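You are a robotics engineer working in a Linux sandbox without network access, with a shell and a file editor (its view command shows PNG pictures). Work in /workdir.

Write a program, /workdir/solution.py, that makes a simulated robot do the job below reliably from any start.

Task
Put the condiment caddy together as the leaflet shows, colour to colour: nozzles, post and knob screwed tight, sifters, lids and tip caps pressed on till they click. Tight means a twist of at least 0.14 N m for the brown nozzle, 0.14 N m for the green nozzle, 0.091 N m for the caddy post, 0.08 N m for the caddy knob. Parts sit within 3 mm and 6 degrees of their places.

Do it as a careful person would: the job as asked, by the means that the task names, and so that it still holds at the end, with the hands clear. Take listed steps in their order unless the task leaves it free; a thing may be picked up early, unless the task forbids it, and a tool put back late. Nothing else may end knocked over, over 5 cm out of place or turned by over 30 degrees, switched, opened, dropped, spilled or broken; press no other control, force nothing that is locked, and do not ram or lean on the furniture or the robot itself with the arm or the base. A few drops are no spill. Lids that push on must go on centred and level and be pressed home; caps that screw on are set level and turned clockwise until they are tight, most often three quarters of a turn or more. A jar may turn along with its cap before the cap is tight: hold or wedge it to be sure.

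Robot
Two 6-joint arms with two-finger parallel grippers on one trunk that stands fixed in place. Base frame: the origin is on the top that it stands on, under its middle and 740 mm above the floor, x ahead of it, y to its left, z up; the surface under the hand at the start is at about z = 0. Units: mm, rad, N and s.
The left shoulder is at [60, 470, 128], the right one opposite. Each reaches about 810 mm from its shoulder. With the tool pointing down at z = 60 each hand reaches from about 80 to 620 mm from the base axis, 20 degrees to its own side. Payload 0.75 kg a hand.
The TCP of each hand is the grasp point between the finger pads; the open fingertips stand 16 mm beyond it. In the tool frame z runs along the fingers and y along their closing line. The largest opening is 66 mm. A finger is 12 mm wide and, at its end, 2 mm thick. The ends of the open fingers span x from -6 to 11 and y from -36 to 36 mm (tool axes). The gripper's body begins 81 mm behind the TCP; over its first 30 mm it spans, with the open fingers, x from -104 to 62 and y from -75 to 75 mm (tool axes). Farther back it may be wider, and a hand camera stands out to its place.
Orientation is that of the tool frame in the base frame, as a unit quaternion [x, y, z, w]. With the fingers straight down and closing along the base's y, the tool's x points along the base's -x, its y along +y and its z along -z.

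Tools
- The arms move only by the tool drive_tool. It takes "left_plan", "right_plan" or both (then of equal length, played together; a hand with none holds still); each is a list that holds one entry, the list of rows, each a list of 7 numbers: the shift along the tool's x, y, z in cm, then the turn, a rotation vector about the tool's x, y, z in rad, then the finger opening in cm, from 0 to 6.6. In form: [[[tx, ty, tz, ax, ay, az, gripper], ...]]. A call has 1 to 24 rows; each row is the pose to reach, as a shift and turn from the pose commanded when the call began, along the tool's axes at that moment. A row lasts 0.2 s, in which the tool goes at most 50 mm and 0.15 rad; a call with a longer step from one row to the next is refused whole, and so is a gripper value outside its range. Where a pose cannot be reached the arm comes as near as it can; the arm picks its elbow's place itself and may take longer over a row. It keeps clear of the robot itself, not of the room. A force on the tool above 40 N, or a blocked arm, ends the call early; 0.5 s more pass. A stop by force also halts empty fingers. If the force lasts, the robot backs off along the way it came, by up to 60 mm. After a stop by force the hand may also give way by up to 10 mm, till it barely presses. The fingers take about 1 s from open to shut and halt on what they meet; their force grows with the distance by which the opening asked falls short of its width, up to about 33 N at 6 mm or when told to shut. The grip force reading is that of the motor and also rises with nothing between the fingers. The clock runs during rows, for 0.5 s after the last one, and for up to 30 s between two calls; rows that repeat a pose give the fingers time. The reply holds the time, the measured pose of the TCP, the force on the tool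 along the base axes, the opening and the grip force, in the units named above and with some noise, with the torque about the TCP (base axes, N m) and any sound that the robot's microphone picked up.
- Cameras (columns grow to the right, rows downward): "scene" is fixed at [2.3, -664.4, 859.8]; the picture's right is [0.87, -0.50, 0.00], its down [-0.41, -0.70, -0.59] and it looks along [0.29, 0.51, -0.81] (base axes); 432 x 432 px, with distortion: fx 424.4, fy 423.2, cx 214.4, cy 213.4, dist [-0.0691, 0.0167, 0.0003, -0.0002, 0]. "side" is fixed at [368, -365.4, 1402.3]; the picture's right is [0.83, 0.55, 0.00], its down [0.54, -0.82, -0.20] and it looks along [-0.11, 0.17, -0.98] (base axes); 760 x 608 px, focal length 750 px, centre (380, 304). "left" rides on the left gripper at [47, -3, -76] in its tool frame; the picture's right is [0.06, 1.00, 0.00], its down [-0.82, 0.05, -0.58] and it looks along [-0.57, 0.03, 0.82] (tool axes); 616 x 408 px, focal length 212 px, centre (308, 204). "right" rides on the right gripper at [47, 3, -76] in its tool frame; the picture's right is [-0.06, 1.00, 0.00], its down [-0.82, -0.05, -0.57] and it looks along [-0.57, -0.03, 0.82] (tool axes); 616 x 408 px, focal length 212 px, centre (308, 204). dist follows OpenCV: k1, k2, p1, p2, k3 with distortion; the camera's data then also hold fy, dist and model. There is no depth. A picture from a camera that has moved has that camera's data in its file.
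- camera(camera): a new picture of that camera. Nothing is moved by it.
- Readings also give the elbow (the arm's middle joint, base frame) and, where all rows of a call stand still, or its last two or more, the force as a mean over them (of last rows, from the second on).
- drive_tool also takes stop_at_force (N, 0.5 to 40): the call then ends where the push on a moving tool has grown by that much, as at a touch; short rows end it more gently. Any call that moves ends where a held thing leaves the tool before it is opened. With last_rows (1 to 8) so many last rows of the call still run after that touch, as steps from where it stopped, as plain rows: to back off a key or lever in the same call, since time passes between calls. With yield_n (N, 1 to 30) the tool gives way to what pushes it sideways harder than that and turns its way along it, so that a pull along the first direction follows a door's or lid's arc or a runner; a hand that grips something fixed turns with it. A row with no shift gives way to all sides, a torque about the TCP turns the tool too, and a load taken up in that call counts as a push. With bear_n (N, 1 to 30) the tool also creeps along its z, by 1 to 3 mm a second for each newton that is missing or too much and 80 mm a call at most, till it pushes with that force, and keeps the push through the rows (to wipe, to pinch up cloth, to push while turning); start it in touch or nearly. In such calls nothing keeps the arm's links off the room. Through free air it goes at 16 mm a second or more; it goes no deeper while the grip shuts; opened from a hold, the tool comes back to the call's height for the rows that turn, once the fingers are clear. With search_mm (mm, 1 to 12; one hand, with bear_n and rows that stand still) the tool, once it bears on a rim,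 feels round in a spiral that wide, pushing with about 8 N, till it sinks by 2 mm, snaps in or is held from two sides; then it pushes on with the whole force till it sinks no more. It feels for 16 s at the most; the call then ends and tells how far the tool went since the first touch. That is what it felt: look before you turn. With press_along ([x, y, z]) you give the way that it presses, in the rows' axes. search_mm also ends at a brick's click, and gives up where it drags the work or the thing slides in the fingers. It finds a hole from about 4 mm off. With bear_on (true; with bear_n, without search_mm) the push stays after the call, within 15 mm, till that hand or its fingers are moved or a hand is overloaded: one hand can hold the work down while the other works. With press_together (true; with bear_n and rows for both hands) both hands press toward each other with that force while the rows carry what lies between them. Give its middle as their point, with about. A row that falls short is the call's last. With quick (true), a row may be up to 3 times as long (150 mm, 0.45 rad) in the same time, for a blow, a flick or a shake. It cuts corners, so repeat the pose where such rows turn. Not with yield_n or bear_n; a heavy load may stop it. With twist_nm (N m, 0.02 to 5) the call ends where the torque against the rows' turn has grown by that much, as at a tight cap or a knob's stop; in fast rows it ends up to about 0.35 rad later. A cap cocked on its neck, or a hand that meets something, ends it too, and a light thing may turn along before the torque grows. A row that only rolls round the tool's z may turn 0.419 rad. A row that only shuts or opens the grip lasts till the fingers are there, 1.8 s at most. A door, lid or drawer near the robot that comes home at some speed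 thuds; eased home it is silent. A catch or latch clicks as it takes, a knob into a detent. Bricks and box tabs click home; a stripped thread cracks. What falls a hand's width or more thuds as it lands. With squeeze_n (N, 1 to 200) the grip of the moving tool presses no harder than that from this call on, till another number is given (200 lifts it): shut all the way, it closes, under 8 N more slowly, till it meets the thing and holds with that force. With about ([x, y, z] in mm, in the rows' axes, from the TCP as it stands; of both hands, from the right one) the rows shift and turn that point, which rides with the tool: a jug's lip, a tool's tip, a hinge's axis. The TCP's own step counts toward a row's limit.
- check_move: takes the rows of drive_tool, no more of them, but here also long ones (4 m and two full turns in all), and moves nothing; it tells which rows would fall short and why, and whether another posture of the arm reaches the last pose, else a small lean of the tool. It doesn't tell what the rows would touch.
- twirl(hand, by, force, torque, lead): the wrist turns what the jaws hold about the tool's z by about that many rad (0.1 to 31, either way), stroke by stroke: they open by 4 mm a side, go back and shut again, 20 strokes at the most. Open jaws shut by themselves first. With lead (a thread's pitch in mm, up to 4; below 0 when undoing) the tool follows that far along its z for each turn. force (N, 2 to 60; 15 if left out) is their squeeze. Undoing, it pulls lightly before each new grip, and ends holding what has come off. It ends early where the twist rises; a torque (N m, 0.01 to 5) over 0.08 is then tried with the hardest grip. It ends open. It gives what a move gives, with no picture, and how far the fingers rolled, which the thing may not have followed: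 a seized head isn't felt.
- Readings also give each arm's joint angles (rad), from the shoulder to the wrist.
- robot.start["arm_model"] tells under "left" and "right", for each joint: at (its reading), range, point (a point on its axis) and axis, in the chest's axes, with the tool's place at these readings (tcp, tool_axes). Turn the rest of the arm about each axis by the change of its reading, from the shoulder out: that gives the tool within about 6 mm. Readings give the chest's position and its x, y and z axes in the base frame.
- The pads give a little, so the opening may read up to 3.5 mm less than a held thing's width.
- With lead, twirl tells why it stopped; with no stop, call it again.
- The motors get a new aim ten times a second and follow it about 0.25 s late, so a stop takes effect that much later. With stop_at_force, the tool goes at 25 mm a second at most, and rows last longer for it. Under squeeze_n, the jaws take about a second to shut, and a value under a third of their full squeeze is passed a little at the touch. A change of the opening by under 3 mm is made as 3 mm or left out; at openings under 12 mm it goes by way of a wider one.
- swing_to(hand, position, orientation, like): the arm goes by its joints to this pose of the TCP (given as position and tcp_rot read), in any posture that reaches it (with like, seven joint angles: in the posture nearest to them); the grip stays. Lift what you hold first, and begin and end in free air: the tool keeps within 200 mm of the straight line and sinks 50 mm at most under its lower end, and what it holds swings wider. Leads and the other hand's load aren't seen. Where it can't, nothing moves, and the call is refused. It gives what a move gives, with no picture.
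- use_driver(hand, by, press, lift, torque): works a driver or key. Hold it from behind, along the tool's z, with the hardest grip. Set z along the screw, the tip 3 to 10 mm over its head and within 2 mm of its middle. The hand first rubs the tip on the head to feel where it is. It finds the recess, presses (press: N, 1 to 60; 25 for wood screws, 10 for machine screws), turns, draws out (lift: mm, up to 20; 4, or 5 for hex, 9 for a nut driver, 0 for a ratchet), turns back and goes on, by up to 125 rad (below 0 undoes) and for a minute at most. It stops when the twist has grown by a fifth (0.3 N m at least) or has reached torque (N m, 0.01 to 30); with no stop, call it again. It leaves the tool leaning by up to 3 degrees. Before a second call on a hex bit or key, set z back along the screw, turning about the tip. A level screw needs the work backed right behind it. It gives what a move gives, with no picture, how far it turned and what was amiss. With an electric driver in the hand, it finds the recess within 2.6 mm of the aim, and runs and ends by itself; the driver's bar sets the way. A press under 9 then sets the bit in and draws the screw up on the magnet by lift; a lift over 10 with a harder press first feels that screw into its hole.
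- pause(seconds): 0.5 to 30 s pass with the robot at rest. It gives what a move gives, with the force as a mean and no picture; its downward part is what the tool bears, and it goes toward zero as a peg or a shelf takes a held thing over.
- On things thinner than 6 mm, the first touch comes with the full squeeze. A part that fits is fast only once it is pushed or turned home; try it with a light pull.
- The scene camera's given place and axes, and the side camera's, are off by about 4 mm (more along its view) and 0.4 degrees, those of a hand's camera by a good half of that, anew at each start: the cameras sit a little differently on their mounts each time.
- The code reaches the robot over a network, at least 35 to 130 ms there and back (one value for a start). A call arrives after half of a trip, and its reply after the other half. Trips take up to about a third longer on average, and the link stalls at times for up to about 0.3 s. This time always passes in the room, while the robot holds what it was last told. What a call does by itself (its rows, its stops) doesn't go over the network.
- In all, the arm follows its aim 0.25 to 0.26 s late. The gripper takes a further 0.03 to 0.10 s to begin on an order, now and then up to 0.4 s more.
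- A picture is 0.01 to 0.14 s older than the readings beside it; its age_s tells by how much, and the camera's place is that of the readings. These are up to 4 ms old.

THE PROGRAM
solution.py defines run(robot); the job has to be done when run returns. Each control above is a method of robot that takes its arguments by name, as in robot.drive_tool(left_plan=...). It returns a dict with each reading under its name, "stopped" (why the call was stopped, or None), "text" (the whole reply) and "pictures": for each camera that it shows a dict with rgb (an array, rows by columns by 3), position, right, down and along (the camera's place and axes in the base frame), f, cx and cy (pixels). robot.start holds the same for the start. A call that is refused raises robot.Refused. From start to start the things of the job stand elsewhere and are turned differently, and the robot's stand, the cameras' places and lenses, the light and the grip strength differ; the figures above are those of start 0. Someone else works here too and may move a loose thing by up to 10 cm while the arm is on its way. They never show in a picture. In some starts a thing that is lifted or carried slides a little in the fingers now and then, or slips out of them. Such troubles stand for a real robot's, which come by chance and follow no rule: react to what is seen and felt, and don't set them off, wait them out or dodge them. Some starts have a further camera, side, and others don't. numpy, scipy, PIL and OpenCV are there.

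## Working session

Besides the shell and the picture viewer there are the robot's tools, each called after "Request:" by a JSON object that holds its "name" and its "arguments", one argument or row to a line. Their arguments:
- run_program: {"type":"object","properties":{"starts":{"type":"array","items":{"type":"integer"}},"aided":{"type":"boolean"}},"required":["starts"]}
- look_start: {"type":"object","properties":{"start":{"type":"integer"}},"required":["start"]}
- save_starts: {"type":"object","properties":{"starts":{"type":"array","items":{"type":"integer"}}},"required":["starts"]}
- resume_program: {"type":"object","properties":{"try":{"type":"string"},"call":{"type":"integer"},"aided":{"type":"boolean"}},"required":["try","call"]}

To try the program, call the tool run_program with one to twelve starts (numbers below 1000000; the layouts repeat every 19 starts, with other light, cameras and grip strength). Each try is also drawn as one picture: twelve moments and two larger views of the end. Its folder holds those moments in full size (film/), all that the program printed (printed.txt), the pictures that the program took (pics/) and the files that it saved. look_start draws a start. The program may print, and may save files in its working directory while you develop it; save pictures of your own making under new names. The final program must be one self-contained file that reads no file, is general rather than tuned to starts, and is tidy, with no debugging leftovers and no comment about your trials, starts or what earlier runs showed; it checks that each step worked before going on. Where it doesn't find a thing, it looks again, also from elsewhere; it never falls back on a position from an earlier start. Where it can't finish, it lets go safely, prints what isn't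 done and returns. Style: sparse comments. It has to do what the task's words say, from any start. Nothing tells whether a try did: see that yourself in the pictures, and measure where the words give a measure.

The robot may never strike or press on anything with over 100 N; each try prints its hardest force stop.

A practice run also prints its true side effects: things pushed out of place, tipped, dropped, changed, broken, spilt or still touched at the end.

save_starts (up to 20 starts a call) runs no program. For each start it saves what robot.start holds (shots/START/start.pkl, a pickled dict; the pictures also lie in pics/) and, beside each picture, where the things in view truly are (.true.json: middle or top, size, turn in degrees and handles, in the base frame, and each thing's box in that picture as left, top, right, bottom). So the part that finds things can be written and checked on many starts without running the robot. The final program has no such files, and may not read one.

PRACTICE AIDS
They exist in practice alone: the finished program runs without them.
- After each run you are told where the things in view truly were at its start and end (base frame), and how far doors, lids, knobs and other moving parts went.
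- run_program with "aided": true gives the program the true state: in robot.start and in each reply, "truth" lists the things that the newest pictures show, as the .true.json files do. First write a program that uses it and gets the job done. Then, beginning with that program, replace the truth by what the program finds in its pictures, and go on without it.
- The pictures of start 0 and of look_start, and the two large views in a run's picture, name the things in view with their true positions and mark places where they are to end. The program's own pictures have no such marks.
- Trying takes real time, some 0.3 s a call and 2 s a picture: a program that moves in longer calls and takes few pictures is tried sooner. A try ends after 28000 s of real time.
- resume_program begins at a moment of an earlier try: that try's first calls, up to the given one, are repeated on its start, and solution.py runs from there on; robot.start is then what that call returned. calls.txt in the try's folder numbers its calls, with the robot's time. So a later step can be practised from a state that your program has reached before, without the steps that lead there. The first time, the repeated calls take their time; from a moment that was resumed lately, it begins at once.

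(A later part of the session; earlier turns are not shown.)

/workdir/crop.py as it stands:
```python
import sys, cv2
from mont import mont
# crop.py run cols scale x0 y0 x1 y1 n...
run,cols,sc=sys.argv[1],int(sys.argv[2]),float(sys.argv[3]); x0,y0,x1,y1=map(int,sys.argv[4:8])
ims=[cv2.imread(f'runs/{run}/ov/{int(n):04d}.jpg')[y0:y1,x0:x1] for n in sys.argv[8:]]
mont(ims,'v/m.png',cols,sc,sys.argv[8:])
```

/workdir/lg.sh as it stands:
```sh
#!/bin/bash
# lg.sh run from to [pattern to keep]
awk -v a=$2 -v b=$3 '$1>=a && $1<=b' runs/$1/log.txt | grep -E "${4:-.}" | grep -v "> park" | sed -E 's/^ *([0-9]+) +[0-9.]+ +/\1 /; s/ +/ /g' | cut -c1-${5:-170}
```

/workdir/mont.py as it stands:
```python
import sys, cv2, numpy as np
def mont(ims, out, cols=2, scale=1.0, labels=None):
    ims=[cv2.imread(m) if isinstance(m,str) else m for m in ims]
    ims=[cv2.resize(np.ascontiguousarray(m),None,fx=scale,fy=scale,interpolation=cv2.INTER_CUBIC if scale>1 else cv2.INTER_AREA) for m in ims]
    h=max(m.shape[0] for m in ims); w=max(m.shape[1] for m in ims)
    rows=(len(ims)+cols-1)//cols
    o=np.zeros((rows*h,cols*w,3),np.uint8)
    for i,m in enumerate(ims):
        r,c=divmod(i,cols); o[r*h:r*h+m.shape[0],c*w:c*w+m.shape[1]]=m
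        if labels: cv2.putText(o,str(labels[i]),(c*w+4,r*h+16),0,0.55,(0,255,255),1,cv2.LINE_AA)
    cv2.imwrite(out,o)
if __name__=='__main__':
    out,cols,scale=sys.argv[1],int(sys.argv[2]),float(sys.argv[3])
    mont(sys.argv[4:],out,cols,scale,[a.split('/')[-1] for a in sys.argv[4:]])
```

View /workdir/v/m.png

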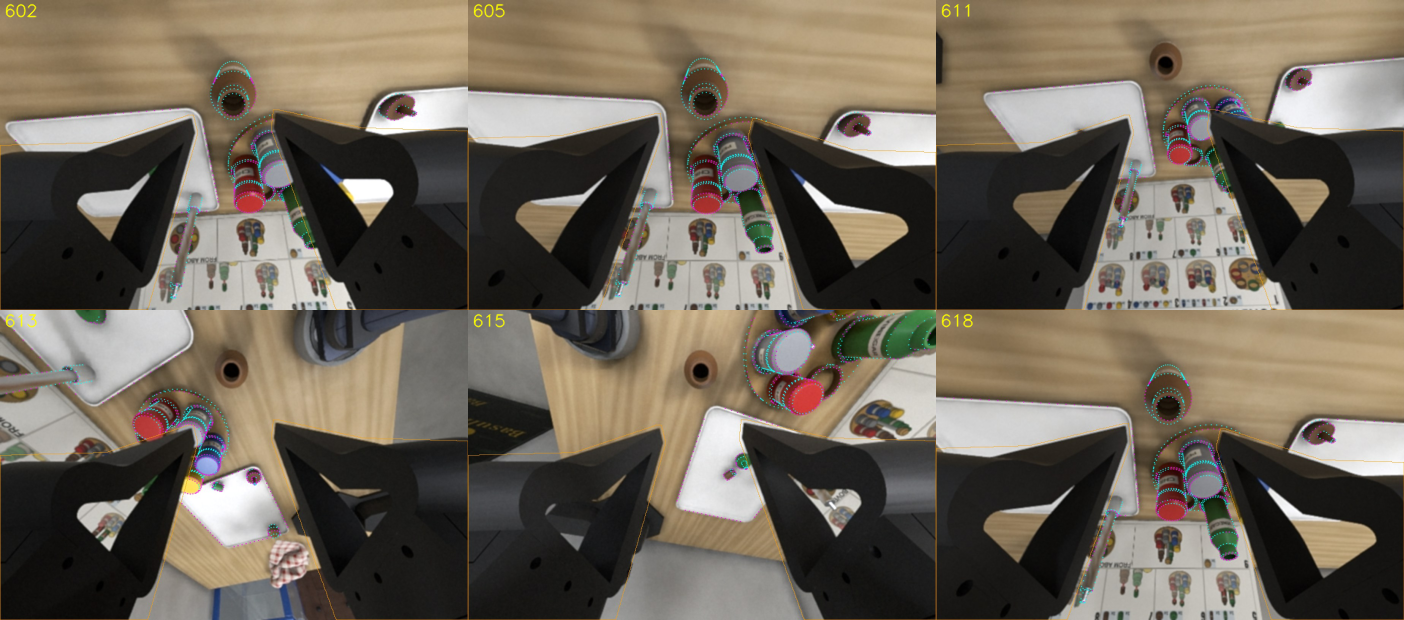

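```bash
cd /workdir; grep -n "tighten\|=== install" runs/023_start5/log.txt | sed -n 15,50p | cut -c1-100; ./lg.sh 023_start5 835 935 '' 110 | grep -v LOOK | awk '{ $3="";print}' | head -130
```

```text
965: 622  742.5 === install green nozzle
1087: 711  859.2   > tighten left 0.14 0.20 8
1104: 727  874.6   = tighten False
1109: 731  879.6   > tighten left 0.14 0.20 8
1126: 747  894.9   = tighten False
1154: 769  921.3   > tighten left 0.14 0.20 8
1171: 785  937.0   = tighten True
1178: 789  941.4 === install brown nozzle
1343: 915 1098.4   > tighten right 0.14 0.20 8
1360: 931 1113.9   = tighten False
1364: 934 1117.7   > tighten right 0.14 0.20 8
1381: 950 1133.0   = tighten False
1404: 967 1155.6   > tighten right 0.14 0.20 8
1421: 983 1171.7   = tighten False
1427: 988 1177.9   > tighten right 0.14 0.20 8
1444:1004 1193.2   = tighten False
1473:1027 1221.5   > tighten right 0.14 0.20 8
1490:1043 1236.9   = tighten False
1499:1051 1247.0   > tighten right 0.14 0.20 8
1516:1067 1262.2   = tighten False
1527:1074 1270.8 === install brown nozzle
1584:1119 1321.9   > tighten right 0.14 0.20 8
1601:1135 1337.2   = tighten False
1605:1138 1340.9   > tighten right 0.14 0.20 8
1622:1154 1356.2   = tighten False
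1650:1176 1383.5   > tighten right 0.14 0.20 8
1667:1192 1399.1   = tighten False
1672:1196 1404.0   > tighten right 0.14 0.20 8
1689:1212 1419.4   = tighten False
1715:1232 1443.9   > tighten right 0.14 0.20 8
1732:1248 1459.1   = tighten False
1739:1254 1466.6   > tighten right 0.14 0.20 8
1756:1270 1481.7   = tighten False
1767:1277 1491.2 === install brown nozzle
1779:1282 1497.2 === install brown nozzle
1866:1330 1590.6 === install brown nozzle
835 r  [362.3 -17. 148. ] tilt [-0. -0.] q6 -2.68 F [3.7 6. 1.1] T 0.05 w 32.2
836 r  [360.9 -17.1 145.9] tilt [-0. -0.4] q6 -2.68 F [ 1. 1.2 -1.1] T 0.02 w 32.2
837 r  [361.2 -16.7 148.3] tilt [-0.2 0. ] q6 -2.68 F [ 0.9 0.6 -0.4] T 0.06 w 32.2
838 r  [361.8 -16.7 147.1] tilt [0.2 0. ] q6 -2.68 F [ 1.8 2.8 -1.2] T 0.01 w 32.2
839 r  [361.6 -16.8 147.5] tilt [ 0.1 -0. ] q6 -2.68 F [-0.2 1.5 0.7] T 0.02 w 32.2
839 >  right [11.5 9. 8. 6. 4. 2. 0. ]
840 r  [361.2 -16.8 146.5] tilt [-0.2 0.1] q6 -2.68 F [3.6 6.1 1. ] T 0.04 w 32.2
841 r  [361.5 -16.8 144.7] tilt [0.3 0.6] q6 -2.68 F [3.1 4.8 3.6] T 0.02 w 32.2
841 =  11.94
842 r  [363. -18. 148.4] tilt [-0. -0.1] q6 -2.68 F [-4.2 -5.4 -1.8] T -0.03 w 32.2
843 r  [364.2 -17.4 147.7] tilt [0.2 0. ] q6 -2.69 F [-5. -5.1 -2.1] T -0.08 w 32.2
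844 r  [364.5 -16.7 148.3] tilt [0.2 0. ] q6 -2.69 F [-4.2 -6.1 -2.2] T 0.0 w 32.2
845 r  [363.6 -17.2 145.5] tilt [-0.3 -0.1] q6 -2.69 F [1.9 4.3 0.1] T -0.05 w 32.2
846 r  [363.8 -17.1 148. ] tilt [-0.1 -0.1] q6 -2.69 F [-0.6 -0.2 -2.1] T -0.03 w 32.2
846 >  right [11.5 9. 8. 6. 4. 2. 0. ]
847 r  [363.6 -16.3 144.7] tilt [0.2 0.3] q6 -2.69 F [4.9 6. 1.5] T 0.01 w 32.2
848 r  [363.4 -17.3 145. ] tilt [0.1 0.2] q6 -2.69 F [-1.6 -2.4 3.8] T -0.06 w 32.2
848 =  12.23
849 r  [360.8 -16.4 146.7] tilt [ 0.1 -0.1] q6 -2.69 F [4.6 7.5 1.2] T 0.04 w 32.2
850 r  [360.2 -15.6 146.5] tilt [-0.1 0.1] q6 -2.68 F [4.8 6.2 1.9] T 0.03 w 32.2
851 r  [359.8 -16.5 147.5] tilt [0.2 0.1] q6 -2.68 F [4.1 7.1 2.2] T -0.02 w 32.2
851 >  right [11.5 9. 8. 6. 4. 2. 0. ]
852 r  [360.4 -16. 144.7] tilt [0.2 0.3] q6 -2.69 F [2.7 4.2 7.8] T 0.0 w 32.2
853 r  [360.6 -15.9 144.7] tilt [0.3 0.5] q6 -2.68 F [2.5 4.5 9.3] T 0.04 w 32.2
853 =  11.94
854 r  [362.1 -15.3 148.8] tilt [0. 0.1] q6 -2.68 F [-3.6 -5.1 -1.7] T 0.02 w 32.2
855 r  [362.3 -15.3 148.9] tilt [0. 0.2] q6 -2.68 F [-2.9 -4.1 -1.3] T 0.0 w 32.2
856 r  [363.1 -15.9 148.3] tilt [0. 0.1] q6 -2.68 F [-3.9 -5. -2.2] T 0.01 w 32.2
857 r  [363.3 -15.4 148. ] tilt [0.3 0.2] q6 -2.68 F [-1.1 -3.1 -0.1] T 0.08 w 32.2
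858 r  [363.4 -13.9 146.3] tilt [ 0.1 -0.1] q6 -2.69 F [1.7 2. 0.4] T -0.04 w 32.2
858 >  right [11.5 9. 8. 6. 4. 2. 0. ]
859 r  [362.3 -14.4 143. ] tilt [-0.1 0.2] q6 -2.68 F [4.9 7.5 1.5] T 0.05 w 32.2
860 r  [363.1 -14.8 141.6] tilt [-0.1 0.3] q6 -2.68 F [4.1 6.2 1.2] T 0.0 w 32.2
861 r  [362.3 -14.7 140.7] tilt [-0.1 0.1] q6 -2.68 F [4.4 6.7 1.2] T 0.08 w 32.2
862 r  [361.6 -14.6 139.1] tilt [0.1 0.1] q6 -2.68 F [3.6 6.9 0.4] T 0.02 w 32.2
863 r  [362. -14.7 138.9] tilt [0.1 0.2] q6 -2.68 F [2. 3.5 9.1] T -0.03 w 32.2
863 =  6.13
864 r  [362. -14.7 139. ] tilt [0.1 0.2] q6 -2.68 F [2. 2.5 6.9] T 0.07 w 32.2
864 >  right brown nozzle
864 >  right brown nozzle
865 r  [361.9 -14.8 139. ] tilt [0.2 0.4] q6 -2.68 F [2.8 3.7 4.1] T -0.06 w 32.2
866 r  [361.8 -15.6 139.4] tilt [0.2 0.1] q6 -2.68 F [-2.3 -3.8 -2.2] T -0.04 w 42.3
867 r  [361.6 -14.8 139.2] tilt [0.1 0.3] q6 -2.69 F [ 0.7 1.2 -0.4] T -0.07 w 42.3
869 r  [361.3 -19. 139.6] tilt [0.1 0.1] q6 -2.70 F [4.2 6.4 0.7] T -0.05 w 42.3
870 r  [361.8 -19.4 140.1] tilt [ 0.2 -0. ] q6 -2.70 F [-4.2 -4.3 -1. ] T -0.04 w 42.4
871 r  [362.7 -18.5 139.9] tilt [ 0.1 -0.1] q6 -2.70 F [-4.5 -5.3 -1.7] T -0.07 w 42.3
872 r  [362.8 -18.5 140. ] tilt [ 0.1 -0.1] q6 -2.70 F [-4.5 -5. -2. ] T -0.02 w 42.3
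873 r  [363.1 -18.1 139.8] tilt [ 0.1 -0.1] q6 -2.70 F [-3.8 -5.1 -1.2] T -0.05 w 42.4
874 r  [363. -17.5 139.6] tilt [0. 0.2] q6 -2.70 F [-1.8 -1.9 -0.5] T -0.06 w 32.4
875 r  [362.8 -17.4 139.2] tilt [-0.1 0.1] q6 -2.70 F [-2.2 -1.8 4.1] T 0.01 w 32.4
876 r  [362.2 -16.9 139. ] tilt [-0.1 0.2] q6 -2.70 F [ 0.5 1.9 11.4] T 0.02 w 32.4
877 r  [360.7 -15.7 136.6] tilt [-0.4 0.1] q6 0.09 F [ 0.6 0.4 11.5] T 0.07 w 32.2
878 r  [360.7 -15.3 134.8] tilt [-0.4 0.1] q6 2.75 F [ 0.7 1.5 10.6] T 0.09 w 32.4
878 >  right brown nozzle
879 r  [360.2 -15.3 135.5] tilt [-0.6 0.1] q6 2.75 F [-2.3 -2.6 0. ] T -0.01 w 32.4
880 r  [360.4 -15. 135.9] tilt [-0.5 0.1] q6 2.75 F [-2.2 -2.8 -1.1] T -0.02 w 42.4
881 r  [360.8 -14.9 137.3] tilt [-0.3 0.2] q6 -2.69 F [-1.4 -2. -1.1] T -0.01 w 42.4
883 r  [362.8 -17. 135.1] tilt [-0.1 0.3] q6 -2.70 F [4.7 6.7 2. ] T -0.01 w 42.4
884 r  [362.6 -18. 135.5] tilt [-0.2 0.1] q6 -2.69 F [3.4 6.4 0. ] T 0.02 w 42.4
885 r  [362. -17.8 135.8] tilt [-0.1 0. ] q6 -2.69 F [5. 5.5 0.8] T 0.04 w 42.4
886 r  [360.8 -18.1 135.9] tilt [-0.2 -0.2] q6 -2.69 F [1.1 1.7 0.4] T 0.05 w 32.5
887 r  [360.6 -18. 135.5] tilt [-0.2 -0.2] q6 -2.69 F [-1.2 -0.9 4.2] T 0.02 w 32.5
888 r  [360.1 -17.1 134.9] tilt [-0. -0.1] q6 -2.68 F [ 2. 4.2 12.8] T 0.0 w 32.4
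889 r  [360.2 -16.7 134.9] tilt [-0.1 -0.2] q6 -2.69 F [0.5 1.7 9.8] T 0.05 w 32.4
890 r  [358.8 -17.1 133.3] tilt [-0.5 -0.4] q6 0.10 F [0.6 0.6 7. ] T 0.08 w 32.4
891 r  [358.8 -17.1 133.2] tilt [-0.5 -0.4] q6 0.11 F [-0.6 -0.7 6.8] T 0.08 w 32.4
892 r  [358.9 -17. 133.2] tilt [-0.5 -0.4] q6 0.11 F [ 0.9 0.5 10. ] T 0.05 w 32.4
893 r  [359.8 -15.9 131.9] tilt [-0.4 -0.4] q6 2.19 F [2.6 4.1 8.8] T 0.18 w 32.4
894 r  [360.3 -14.5 134.6] tilt [-0.2 -0.3] q6 2.20 F [1.1 1.3 0. ] T -0.03 w 32.4
895 r  [360. -14.2 134.4] tilt [-0.4 -0.1] q6 2.20 F [ 0.2 0.6 -0.1] T -0.02 w 42.4
895 >  right brown nozzle
896 r  [354.3 -24.5 200.7] tilt [-0.2 -0.4] q6 2.20 F [ 0.1 1. -0.9] T -0.06 w 42.4
898 r  [354.6 -24.3 205.7] tilt [0.4 0.5] q6 -1.49 F [2.9 4.7 1.3] T -0.03 w 42.4
899 >  right brown nozzle 14.40 24
900 r  [353.6 -24.6 207.3] tilt [0.1 0.4] q6 -1.50 F [-0.6 -0.9 -1.2] T 0.01 w 24.4
901 r  [359.5 -15.5 149.8] tilt [ 0.3 -0.1] q6 -1.50 F [5.4 7.9 0.9] T 0.0 w 24.4
902 r  [358.6 -14.9 151.9] tilt [0.2 0.4] q6 -1.50 F [3. 4.3 0.4] T 0.05 w 24.4
903 r  [359.5 -16.2 151.6] tilt [-0.1 0.1] q6 -1.50 F [-3.4 -5.4 -0.9] T 0.01 w 24.4
904 r  [359.3 -16.7 150.2] tilt [-0.1 -0.4] q6 -1.50 F [-3. -5.3 -1.6] T 0.07 w 24.4
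905 r  [358.2 -15.3 150.9] tilt [0.1 0.4] q6 -1.50 F [3.7 4.5 0.7] T 0.05 w 24.4
905 >  right [ 2 0 -2 -4 -6]
906 r  [359.5 -16.5 147.6] tilt [-0. -0.3] q6 -1.50 F [-3.3 -5.8 -2.5] T 0.04 w 24.4
907 r  [359.4 -16.4 147.6] tilt [-0.2 -0.2] q6 -1.50 F [ 0.3 0.5 -0.1] T 0.05 w 24.4
908 r  [360.2 -15.6 146.3] tilt [0.1 0.2] q6 -1.50 F [4.1 6. 3.1] T 0.04 w 24.4
908 =  0.81
908 =  0.81
909 r  [360.1 -15.9 146. ] tilt [0.1 0.2] q6 -1.50 F [ 1. 0.8 11.1] T 0.06 w 24.4
910 r  [360.1 -16. 145.9] tilt [0. 0.2] q6 -1.50 F [ 1.8 2.8 16.1] T -0.01 w 24.4
911 r  [360.1 -16.3 146.1] tilt [-0. 0.1] q6 -1.49 F [-0.3 -0.6 14.4] T 0.01 w 10.3
912 r  [359.7 -16.8 146.1] tilt [0. 0.2] q6 -1.49 F [ 1.8 2.5 20. ] T 0.09 w 10.3
913 r  [359.9 -16.7 146.2] tilt [0. 0.2] q6 -1.49 F [ 1.7 2.6 23.7] T 0.03 w 10.3
914 r  [359.9 -16.7 146.1] tilt [0. 0.2] q6 -1.49 F [ 2. 2.4 27.6] T 0.01 w 10.3
915 r  [359.8 -16.8 146.1] tilt [0. 0.2] q6 -1.49 F [ 2.2 3.4 32.5] T -0.04 w 10.3
915 >  right 0.14 0.20 8
916 r  [359.8 -16.9 146. ] tilt [0.1 0.3] q6 -1.31 F [ 4.7 4.1 35.1] T 0.24 w 10.3
917 r  [359.9 -16.9 145.9] tilt [-0. 0.3] q6 -1.30 F [ 4. 5.6 35. ] T 0.06 w 10.3
918 r  [360. -17.4 145.5] tilt [0.1 0.2] q6 -1.10 F [ 3. 4.1 32.9] T 0.24 w 10.3
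919 r  [360. -17.4 145.4] tilt [0.1 0.2] q6 -1.10 F [ 4.1 5.7 35.3] T 0.08 w 10.3
920 r  [360.1 -17.5 145.4] tilt [0.1 0.2] q6 -0.90 F [ 3.9 4.9 35. ] T 0.26 w 10.3
921 r  [360. -17.5 145.4] tilt [0. 0.2] q6 -0.90 F [ 4.5 6.4 35.4] T 0.01 w 10.3
922 r  [360. -17.6 145.4] tilt [0. 0.1] q6 -0.71 F [ 4.1 6.1 36.2] T 0.27 w 10.3
923 r  [360. -17.6 145.3] tilt [0.1 0.2] q6 -0.70 F [ 4.5 6.2 35.5] T 0.06 w 10.3
924 r  [360. -18.1 145.6] tilt [0. 0.1] q6 -0.51 F [ 1.2 1.4 32.8] T 0.29 w 10.3
925 r  [359.9 -18. 145.6] tilt [0. 0.1] q6 -0.50 F [ 1.3 1.2 32.3] T 0.08 w 10.3
926 r  [359.9 -17.9 145.6] tilt [0. 0.2] q6 -0.31 F [ 2.4 4.9 34.2] T 0.29 w 10.3
927 r  [359.8 -17.9 145.6] tilt [-0. 0.3] q6 -0.30 F [ 0.9 0.8 31.4] T 0.07 w 10.3
928 r  [359.7 -17.9 145.6] tilt [-0. 0.1] q6 -0.11 F [ 4.1 4.8 36. ] T 0.27 w 10.3
929 r  [359.6 -17.9 145.5] tilt [-0. 0.1] q6 -0.10 F [ 0.5 0.4 31.3] T 0.08 w 10.3
930 r  [359.5 -17.8 145.5] tilt [-0.1 0.2] q6 0.09 F [ 2.6 3.9 34.5] T 0.35 w 10.3
931 r  [359.5 -17.8 145.5] tilt [-0.1 0.2] q6 0.10 F [ 2.6 3.9 34.4] T 0.08 w 10.3
931 =  False
932 r  [359.1 -18.1 145.8] tilt [-0. 0.3] q6 0.10 F [ 2.1 3.3 23. ] T 0.05 w 10.3
933 r  [359. -18.4 145.7] tilt [0. 0.4] q6 0.10 F [ 4.1 6.2 30. ] T 0.11 w 10.3
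934 r  [358.9 -18.5 145.7] tilt [-0.1 0.4] q6 0.10 F [ 3.6 4.6 32. ] T 0.03 w 10.3
934 >  right 0.14 0.20 8
935 r  [358.7 -18.6 145.7] tilt [-0.2 0.4] q6 0.29 F [ 0.8 1.7 28.5] T 0.26 w 10.3
```

```bash
cd /workdir; ./lg.sh 023_start15 912 1010 'LOOK|TROUBLE|>|=|hand' | sed -E "s/LOOK.*('green tip cap': [0-9.]+).*/LOOK \1/; s/LOOK \{.*/LOOK -/" | head -60; echo;  ./lg.sh 023_start0 917 995 'LOOK|TROUBLE|>|=|hand' | sed -E "s/LOOK.*('green tip cap': [0-9.]+).*/LOOK \1/; s/LOOK \{.*/LOOK -/" | head -60
```

```text
912 LOOK -
912 === install green tip cap
912 > plan_grip green tip cap [left,right] [0.79,-0.79]
912 > plan_grip green tip cap [left,right] [0]
912 = plan_grip Grip(left,green tip cap,yaw 0.00,lean 0.00,open 31.5)
912 > take Grip(left,green tip cap,yaw 0.00,lean 0.00,open 31.5)
912 > grasp Grip(left,green tip cap,yaw 0.00,lean 0.00,open 31.5)
915 LOOK 'green tip cap': 0.62
920 LOOK 'green tip cap': 0.56
927 > inspect left True
928 LOOK -
928 in hand green tip cap 0.51 [17.6 0. 11.9] -> [17.6 -0. 11.7] axis [-57.3 -0. ] -> [-57.3 0. ]
928 > set_down left
929 > inspect left
930 LOOK -
934 > lower left [ 1.5 -0.5 -2.5 -4.5 -6.5 -8.5]
937 = lower 0.30
939 > withdraw left green tip cap
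941 LOOK 'green tip cap': 0.6
941 > plan_grip green tip cap [left,right] [0.79,-0.79]
941 = plan_grip Grip(right,green tip cap,yaw 3.14,lean 0.79,open 31.5)
941 > take Grip(right,green tip cap,yaw 3.14,lean 0.79,open 31.5)
941 > grasp Grip(right,green tip cap,yaw 3.14,lean 0.79,open 31.5)
944 LOOK 'green tip cap': 0.72
949 LOOK 'green tip cap': 0.73
956 > inspect right True
957 LOOK -
957 in hand green tip cap 0.85 [-6. -0. 22.3] -> [-4.4 -0. 20.7] axis [40.6 0. ] -> [40.9 0. ]
957 > set_down right
961 > inspect right
962 LOOK -
967 > lower right [ 1.5 -0.5 -2.5 -4.5 -6.5 -8.5]
968 = lower 4.00
970 > withdraw right green tip cap
972 LOOK 'green tip cap': 0.69
972 > plan_grip green tip cap [right] [0]
972 = plan_grip Grip(right,green tip cap,yaw 0.00,lean 0.00,open 31.5)
972 > take Grip(right,green tip cap,yaw 0.00,lean 0.00,open 31.5)
972 > grasp Grip(right,green tip cap,yaw 0.00,lean 0.00,open 31.5)
976 LOOK 'green tip cap': 0.68
978 LOOK 'green tip cap': 0.63
985 > inspect right True
986 LOOK -
986 in hand green tip cap 0.79 [ 2.6 -0. 20.7] -> [ 3.1 -0. 20.7] axis [-0.1 0. ] -> [-0.2 0. ]
986 > insert right green tip cap
987 > inspect right
988 LOOK -
991 > inspect right
992 LOOK -
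997 > lower right ..
999 = lower 19.66
1002 > lower right ..
1004 = lower 19.56
1009 > lower right ..

917 LOOK -
917 === install green tip cap
917 > plan_grip green tip cap [left,right] [0.79,-0.79]
917 = plan_grip Grip(left,green tip cap,yaw 3.14,lean 0.79,open 31.5)
917 > take Grip(left,green tip cap,yaw 3.14,lean 0.79,open 31.5)
917 > grasp Grip(left,green tip cap,yaw 3.14,lean 0.79,open 31.5)
920 LOOK 'green tip cap': 0.77
922 LOOK 'green tip cap': 0.75
929 > inspect left True
930 LOOK -
930 in hand green tip cap 0.87 [-5.5 -0. 23.7] -> [-6.5 -0. 23.5] axis [40.4 0. ] -> [40.3 -0. ]
930 > set_down left
932 > inspect left
933 LOOK -
938 > lower left [ 1.5 -0.5 -2.5 -4.5 -6.5 -8.5]
939 = lower 4.04
939 TROUBLE the green tip cap met something above the table
939 > recover
941 > set_down left
942 > inspect left
943 LOOK -
947 > lower left [ 1.5 -0.5 -2.5 -4.5 -6.5 -8.5]
950 = lower 0.81
952 > withdraw left green tip cap
954 LOOK 'green tip cap': 0.62
956 === install green tip cap
956 > plan_grip green tip cap [right] [0]
956 = plan_grip Grip(right,green tip cap,yaw 0.00,lean 0.00,open 31.5)
956 > take Grip(right,green tip cap,yaw 0.00,lean 0.00,open 31.5)
956 > grasp Grip(right,green tip cap,yaw 0.00,lean 0.00,open 31.5)
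959 LOOK 'green tip cap': 0.77
962 LOOK 'green tip cap': 0.77
965 > inspect right True
966 LOOK -
966 in hand green tip cap 0.9 [ 2.3 -0. 19. ] -> [ 2.4 -0. 19.1] axis [0.1 0. ] -> [-0. 0.]
966 > insert right green tip cap
967 > inspect right
968 LOOK -
973 > inspect right
974 LOOK -
979 > lower right ..
985 = lower 2.31
988 > click right green tip cap
993 > withdraw right green tip cap
995 LOOK -
995 === install brown tip cap
995 > plan_grip brown tip cap [right] [0]
995 = plan_grip Grip(right,brown tip cap,yaw 0.00,lean 0.00,open 31.5)
995 > take Grip(right,brown tip cap,yaw 0.00,lean 0.00,open 31.5)
995 > grasp Grip(right,brown tip cap,yaw 0.00,lean 0.00,open 31.5)
```

```bash
cd /workdir; python - <<'E'
import cv2
from mont import mont
ims=[];lab=[]
for run,ns in (('023_start15',[915,920,941,944,949,957,972,978]),('023_start0',[920,922,930,962])):
    for n in ns:
        ims.append(cv2.imread(f'runs/{run}/ov/{n:04d}.jpg')[100:400,466:766]); lab.append(f'{run[-2:]} {n}')
mont(ims,'v/m.png',4,1,lab)
E
```

```text
(no output)
```

View /workdir/v/m.png

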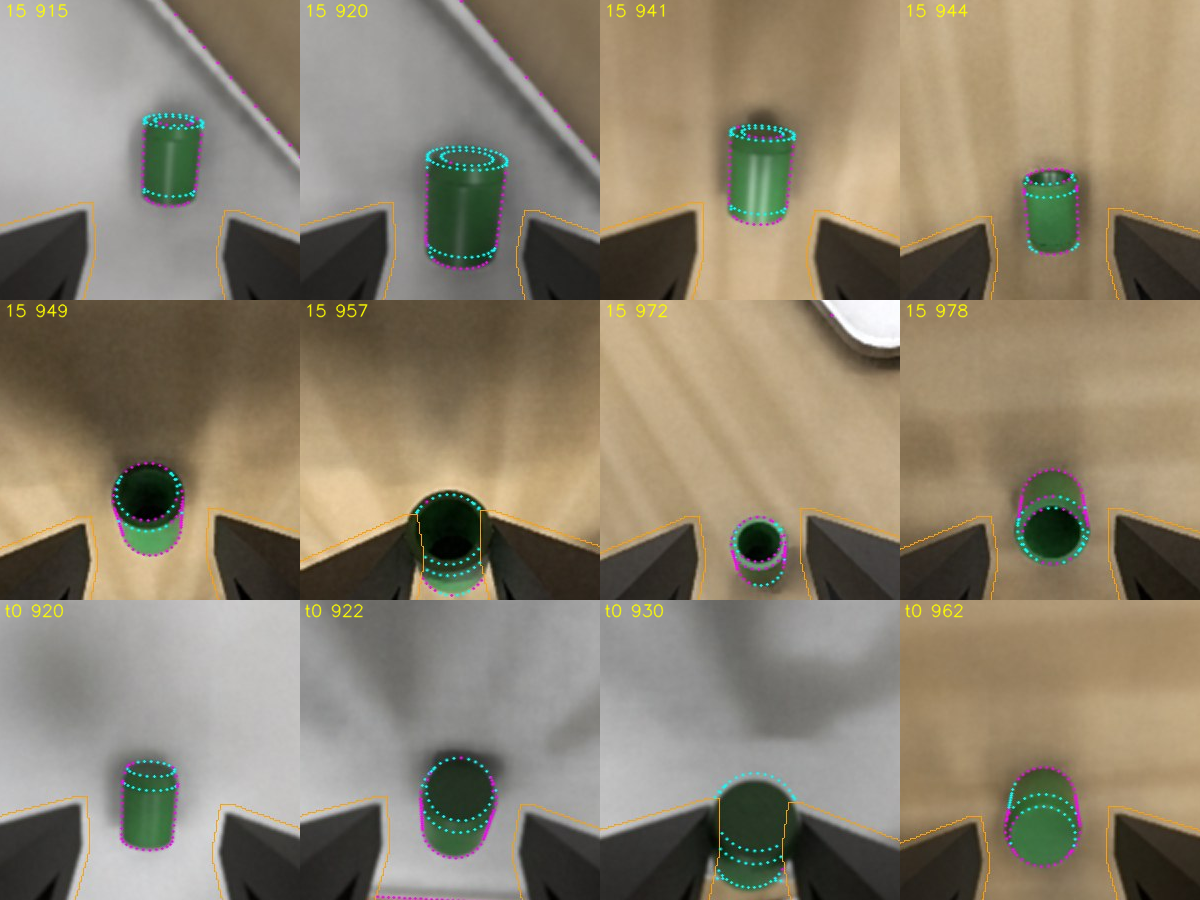

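```bash
cd /workdir; f() { sed -E "s/LOOK.*('$1': [0-9.]+).*/LOOK \1/; s/LOOK \{.*/LOOK -/"; }; ./lg.sh 023_start7 690 720 'LOOK|TROUBLE|>|=|hand' 400| f 'green nozzle' | head -30;  echo; ./lg.sh 023_start7 812 835 '' 400| f 'green tip cap' | head -40; grep -n "^ *22 " runs/023_start7/log.txt | grep -E "cap|post|knob"; echo; grep -n "=== install" runs/023_start5/log.txt | tail -15 | cut -c1-70 | awk 'NR<3||NR==9||NR==10'; grep -n "=== install post" runs/023_start{7,15}/log.txt | cut -c1-70
```

```text
692 LOOK 'green nozzle': 0.68
695 > inspect right True
696 LOOK -
696 in hand green nozzle 0.53 [-0.7 -0. 17.8] -> [-0.6 -0. 17.7] axis [-0. 0.] -> [ 0.1 -0. ]
696 > set_down right
697 > inspect right
698 LOOK -
701 > lower right [ 1.5 -0.5 -2.5 -4.5 -6.5 -8.5]
703 = lower 4.18
703 TROUBLE the green nozzle met something above the table
703 > recover
705 > set_down right
706 > inspect right
707 LOOK -
709 > lower right [ 1.5 -0.5 -2.5 -4.5 -6.5 -8.5]
712 = lower 0.40
714 > withdraw right green nozzle
716 LOOK 'green nozzle': 0.8
718 === install green nozzle
718 > plan_grip green nozzle [left] [0]
718 = plan_grip Grip(left,green nozzle,yaw 0.00,lean 0.00,open 47)
718 > take Grip(left,green nozzle,yaw 0.00,lean 0.00,open 47)
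718 > grasp Grip(left,green nozzle,yaw 0.00,lean 0.00,open 47)

812 LOOK -
812 green nozzle seated; calls 718-812 t 1044 off [-0.1 0.1 -0. ]
812 === install green tip cap
812 > plan_grip green tip cap [left,right] [0.79,-0.79]
812 > plan_grip green tip cap [left,right] [0]
812 = plan_grip Grip(left,green tip cap,yaw 0.00,lean 0.00,open 25.5)
812 > take Grip(left,green tip cap,yaw 0.00,lean 0.00,open 25.5)
812 > grasp Grip(left,green tip cap,yaw 0.00,lean 0.00,open 25.5)
813 l 7 [300.4 203.1 83.2] tilt [ 0.4 -0.4] q6 -0.07 F [ 1.3 -2.3 0. ] T -0.02 w 25.2 
814 LOOK 'green tip cap': 0.61
815 l 3 [299. 203.9 39.9] tilt [-0.2 0.1] q6 -0.08 F [ 1.2 -1.2 1.3] T -0.04 w 25.2 
816 l 1 [299.8 202.6 42.2] tilt [0.2 0. ] q6 -0.09 F [-0.1 0.5 -2.2] T -0.06 w 25.2 
817 LOOK 'green tip cap': 0.55
818 l 4 [298.9 202.1 29.2] tilt [ 0. -0.1] q6 -0.08 F [-1.6 2.8 11.7] T -0.05 w 25.2 
819 l 1 [299.7 201.1 29.1] tilt [ 0.3 -0.5] q6 -0.08 F [-3.4 2.1 17.2] T -0.08 w 25.5 
820 l 1 [299.7 201.1 29. ] tilt [ 0.2 -0.6] q6 -0.08 F [-2.6 3.6 16.4] T -0.1 w 25.5 
821 l 1 [299.7 201.1 29. ] tilt [ 0.1 -0.5] q6 -0.08 F [-4.4 4.5 18.6] T -0.13 w 25.5 
822 l 1 [299.8 201.1 29. ] tilt [ 0.1 -0.5] q6 -0.08 F [-3.4 3.3 18.8] T -0.1 w 25.5 
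823 l 2 [299.8 200. 28. ] tilt [ 0.2 -0.7] q6 -0.08 F [-3.6 1.3 17.8] T 0.04 w 17.3 
824 l 4 [301.6 200.8 47.6] tilt [0.5 0. ] q6 -0.10 F [ 0.4 0. -2.3] T 0.01 w 17.3 
824 > inspect left True
825 LOOK -
825 in hand green tip cap 0.41 [20.1 0. 14.8] -> [20.1 0. 14.8] axis [-57.3 -0. ] -> [-57.3 -0. ]
825 > set_down left
827 l 27 [137.3 69.6 41.1] tilt [0.4 1.5] q6 -2.79 F [1. 0. 1.] T -0.05 w 17.3 
827 > inspect left
828 LOOK -
829 l 3 [136.8 65.1 26.8] tilt [0.1 0.5] q6 -2.79 F [ 0.6 -0.1 0.2] T -0.08 w 17.3 
830 l 1 [136.5 66. 30.7] tilt [0. 0.5] q6 -2.78 F [ 0.2 -2.6 -0.8] T 0.05 w 17.3 
831 l 1 [137. 66.4 26.5] tilt [0.1 0.9] q6 -2.78 F [-0.6 0.8 0.5] T 0.02 w 17.3 
832 l 1 [136.8 65.1 30.2] tilt [0.3 0.3] q6 -2.79 F [ 1.2 -3.7 -1.3] T -0.06 w 17.3 
833 l 1 [136.1 66.3 26.7] tilt [0.1 0.9] q6 -2.79 F [0. 1.9 0.9] T -0.01 w 17.3 
833 > lower left [ 1.5 -0.5 -2.5 -4.5 -6.5 -8.5]
834 l 2 [136.8 65.7 24.9] tilt [-0.1 0.7] q6 -2.78 F [-0.8 0.2 1.6] T -0.02 w 17.3 
835 l 2 [137.6 65.4 24.7] tilt [0.2 0.5] q6 -2.78 F [0.3 0. 1. ] T 0.0 w 17.3 
47:  22   31.4 > detect knob [,,,,] .. False 0.58
65:  22   31.4 > detect green tip cap [,,,,] .. False 0.58
67:  22   31.4 > detect brown tip cap [,,,,] .. False 0.58
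69:  22   31.4 > detect post [,,,,] .. False 0.58
77:  22   31.4 > detect post [,,,,] .. False 0.42
88:  22   31.4 knob [223.  441.8  20.4] [0. 0. 1.] 
97:  22   31.4 green tip cap [295.3 207.   13.2] [ 0.63 -0.78  0.  ] 
98:  22   31.4 brown tip cap [ 282.4 -202.    13.2] [0.47 0.88 0.  ] [282.0, -204.0, 13.0]
102:  22   31.4 post [ 374.  -107.3   87.4] [-0. -0.  1.] 

2042:1428 1789.0 === install brown nozzle
2130:1477 1887.8 === install green tip cap
2442:1679 2150.9 === install post
2498:1713 2197.4 === install post
runs/023_start7/log.txt:1571: 967 1219.2 === install post
runs/023_start7/log.txt:1628:1002 1268.9 === install post
runs/023_start7/log.txt:1648:1012 1293.1 === install post
runs/023_start7/log.txt:1667:1021 1315.2 === install post
runs/023_start7/log.txt:1694:1032 1341.0 === install post
runs/023_start7/log.txt:1713:1041 1362.0 === install post
runs/023_start7/log.txt:1740:1052 1388.1 === install post
runs/023_start15/log.txt:3000:2094 2245.2 === install post
runs/023_start15/log.txt:3117:2189 2369.0 === install post
runs/023_start15/log.txt:3160:2212 2422.4 === install post
runs/023_start15/log.txt:3179:2221 2445.4 === install post
runs/023_start15/log.txt:3198:2230 2467.7 === install post
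runs/023_start15/log.txt:3217:2239 2488.2 === install post
runs/023_start15/log.txt:3244:2250 2516.1 === install post
```

```bash
cd /workdir; f() { sed -E "s/LOOK.*('$1': [0-9.]+).*/LOOK \1/; s/LOOK \{.*/LOOK -/"; }; ./lg.sh 023_start7 836 850 '' 400| f 'green tip cap' | head -24; echo;  ./lg.sh 023_start7 967 1002 'LOOK|TROUBLE|>|=|hand' 400| f 'post' | head -30; echo; ./lg.sh 023_start5 1477 1510 'LOOK|TROUBLE|>|=|hand' 400| f 'green tip cap' | head -24; echo;  ./lg.sh 023_start5 1679 1713 'LOOK|TROUBLE|>|=|hand' 400| f 'post' | head -30; python crop.py 023_start7 3 0.8 330 0 900 500 814 817 825
```

```text
836 l 2 [137.3 64. 24.3] tilt [0.4 0.2] q6 -2.79 F [ 1.8 1.3 10.1] T -0.04 w 17.3 
836 = lower 0.13
837 l 2 [137.3 63.7 25.5] tilt [0.2 0.4] q6 -2.79 F [ 0.5 2.1 -0.3] T 0.04 w 17.3 
838 l 2 [136.9 62.7 25.6] tilt [0.3 0.1] q6 -2.79 F [-0.2 0.4 -0.3] T 0.02 w 27.5 
838 > withdraw left green tip cap
839 l 5 [137.8 62.3 70.7] tilt [ 0.5 -0.3] q6 -2.80 F [ 1.3 -0.4 -1.7] T -0.04 w 27.5 
840 LOOK 'green tip cap': 0.61
840 > plan_grip green tip cap [left,right] [0.79,-0.79]
840 > plan_grip green tip cap [left,right] [0]
840 = plan_grip Grip(left,green tip cap,yaw 0.00,lean 0.00,open 31.5)
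840 > take Grip(left,green tip cap,yaw 0.00,lean 0.00,open 31.5)
840 > grasp Grip(left,green tip cap,yaw 0.00,lean 0.00,open 31.5)
841 l 1 [134. 59.4 78.5] tilt [ 0.1 -0.1] q6 -2.80 F [ 0.4 -0.3 -2. ] T -0.01 w 31.3 
842 LOOK 'green tip cap': 0.64
843 l 3 [135.9 60.8 35.3] tilt [0.2 0. ] q6 -2.81 F [-0.4 -0.6 1.2] T -0.06 w 31.3 
844 l 1 [135.7 61.3 38.1] tilt [ 0.1 -0.1] q6 -2.81 F [ 0.4 -1.9 -1.4] T 0.0 w 31.3 
845 LOOK 'green tip cap': 0.53
846 l 4 [137.7 60.7 20.3] tilt [0.1 0.1] q6 -2.79 F [ 0. -1. 1.] T 0.01 w 31.3 
847 l 1 [136. 60.3 21.1] tilt [0. 0.] q6 -2.80 F [ 1. -3.9 -1.9] T -0.03 w 31.3 
848 l 1 [135.2 60.5 21.4] tilt [-0.1 -0. ] q6 -2.80 F [ 1.4 -3.6 -0.4] T 0.02 w 31.3 
849 l 1 [135.2 60.8 21.2] tilt [-0.1 0.1] q6 -2.79 F [ 0.7 -2.8 -1.6] T 0.0 w 31.3 
850 l 2 [135. 61.3 21.7] tilt [ 0.1 -0.2] q6 -2.80 F [ 0.8 -3.8 -0.4] T 0.05 w 17.3 

967 === install post
967 > plan_grip post [left] [0]
967 > plan_grip post [left,right] [0,0.20,0.40,-0.20,-0.40]
967 = plan_grip Grip(right,post,yaw 0.00,lean 0.00,open 28)
967 > take Grip(right,post,yaw 0.00,lean 0.00,open 28)
967 > grasp Grip(right,post,yaw 0.00,lean 0.00,open 28)
970 LOOK 'post': 0.6
975 LOOK 'post': 0.61
982 > inspect right True
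983 LOOK -
983 in hand post 0.7 [ -0.1 -0. 120.9] -> [ -0. -0.3 123. ] axis [-0.1 0. ] -> [-0.7 0.2]
983 > set_down right
984 > inspect right
985 LOOK -
988 > lower right [ 1.5 -0.5 -2.5 -4.5 -6.5 -8.5]
992 = lower -2.16
994 > withdraw right post
996 LOOK 'post': 0.24
996 > plan_grip post [left] [0]
996 = plan_grip Grip(left,post,yaw 0.00,lean 0.00,open 28)
996 > take Grip(left,post,yaw 0.00,lean 0.00,open 28)
996 > grasp Grip(left,post,yaw 0.00,lean 0.00,open 28)
999 LOOK 'post': 0.25
999 TROUBLE the post is not where it was
999 TROUBLE the post is not where it was
999 > recover
1002 === install post
1002 > search post

1477 === install green tip cap
1477 > plan_grip green tip cap [left,right] [0.79,-0.79]
1477 = plan_grip Grip(left,green tip cap,yaw 3.14,lean 0.79,open 31.5)
1477 > take Grip(left,green tip cap,yaw 3.14,lean 0.79,open 31.5)
1477 > grasp Grip(left,green tip cap,yaw 3.14,lean 0.79,open 31.5)
1479 LOOK 'green tip cap': 0.83
1485 LOOK 'green tip cap': 0.81
1488 > inspect left True
1489 LOOK -
1489 in hand green tip cap 0.85 [-6.6 -0. 19.8] -> [-7.1 -0. 19.7] axis [40.3 0. ] -> [40.2 -0. ]
1489 > set_down left
1491 > inspect left
1492 LOOK -
1497 > lower left [ 1.5 -0.5 -2.5 -4.5 -6.5 -8.5]
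1500 = lower 1.09
1502 > withdraw left green tip cap
1504 LOOK 'green tip cap': 0.71
1504 > plan_grip green tip cap [left] [0]
1504 = plan_grip Grip(left,green tip cap,yaw 0.00,lean 0.00,open 31.5)
1504 > take Grip(left,green tip cap,yaw 0.00,lean 0.00,open 31.5)
1504 > grasp Grip(left,green tip cap,yaw 0.00,lean 0.00,open 31.5)
1506 LOOK 'green tip cap': 0.8
1509 LOOK 'green tip cap': 0.77

1679 === install post
1679 > plan_grip post [left] [0]
1679 > plan_grip post [left,right] [0,0.20,0.40,-0.20,-0.40]
1679 = plan_grip Grip(right,post,yaw 0.00,lean 0.00,open 28)
1679 > take Grip(right,post,yaw 0.00,lean 0.00,open 28)
1679 > grasp Grip(right,post,yaw 0.00,lean 0.00,open 28)
1682 LOOK 'post': 0.67
1687 LOOK 'post': 0.63
1694 > inspect right True
1695 LOOK -
1695 in hand post 0.75 [ 0.1 -0. 120. ] -> [ 0.1 -0.2 121.7] axis [0. 0.] -> [-0.5 0.1]
1695 > set_down right
1696 > inspect right
1697 LOOK -
1700 > lower right [ 1.5 -0.5 -2.5 -4.5 -6.5 -8.5]
1703 = lower -1.66
1705 > withdraw right post
1707 LOOK 'post': 0.26
1707 > plan_grip post [left] [0]
1707 = plan_grip Grip(left,post,yaw 0.00,lean 0.00,open 28)
1707 > take Grip(left,post,yaw 0.00,lean 0.00,open 28)
1707 > grasp Grip(left,post,yaw 0.00,lean 0.00,open 28)
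1710 LOOK 'post': 0.29
1710 TROUBLE the post is not where it was
1710 TROUBLE the post is not where it was
1710 > recover
1713 === install post
1713 > search post
```

View /workdir/v/m.png

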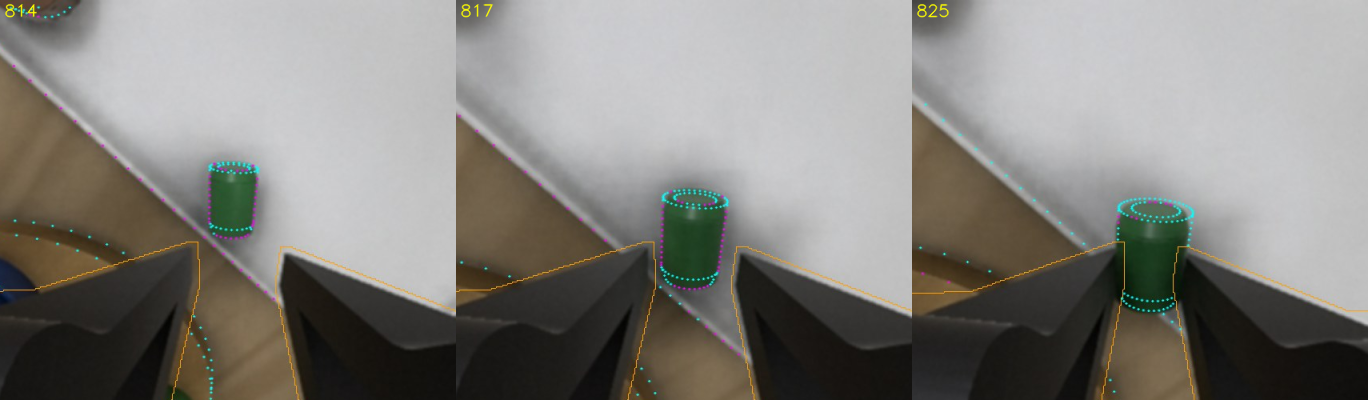

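```bash
cd /workdir; python - <<'E'
import cv2
from mont import mont
ims=[];lab=[]
for run,ns in (('023_start7',[975,983,996,999]),('023_start5',[1707,1710]),('023_start0',[1048,1131,1133-0])):
    for n in ns:
        im=cv2.imread(f'runs/{run}/ov/{n:04d}.jpg')
        if im is None: continue
        ims.append(im[0:620,446:786]); lab.append(f'{run[-2:]} {n}')
mont(ims,'v/m.png',5,0.9,lab)
E
./lg.sh 023_start5 1509 1530 'TROUBLE|>|=|hand|LOOK' 400| sed -E "s/LOOK.*('green tip cap': [0-9.]+).*/LOOK \1/; s/LOOK \{.*/LOOK -/" | head -30
```

```text
1509 LOOK 'green tip cap': 0.77
1516 > inspect left True
1517 LOOK -
1517 in hand green tip cap 0.85 [ 3.4 -0. 20.1] -> [ 3.1 -0.1 20.1] axis [-0.1 0. ] -> [-0.1 -0. ]
1517 > insert left green tip cap
1518 > inspect left
1519 LOOK -
1522 > inspect left
1523 LOOK -
1528 > lower left ..
```

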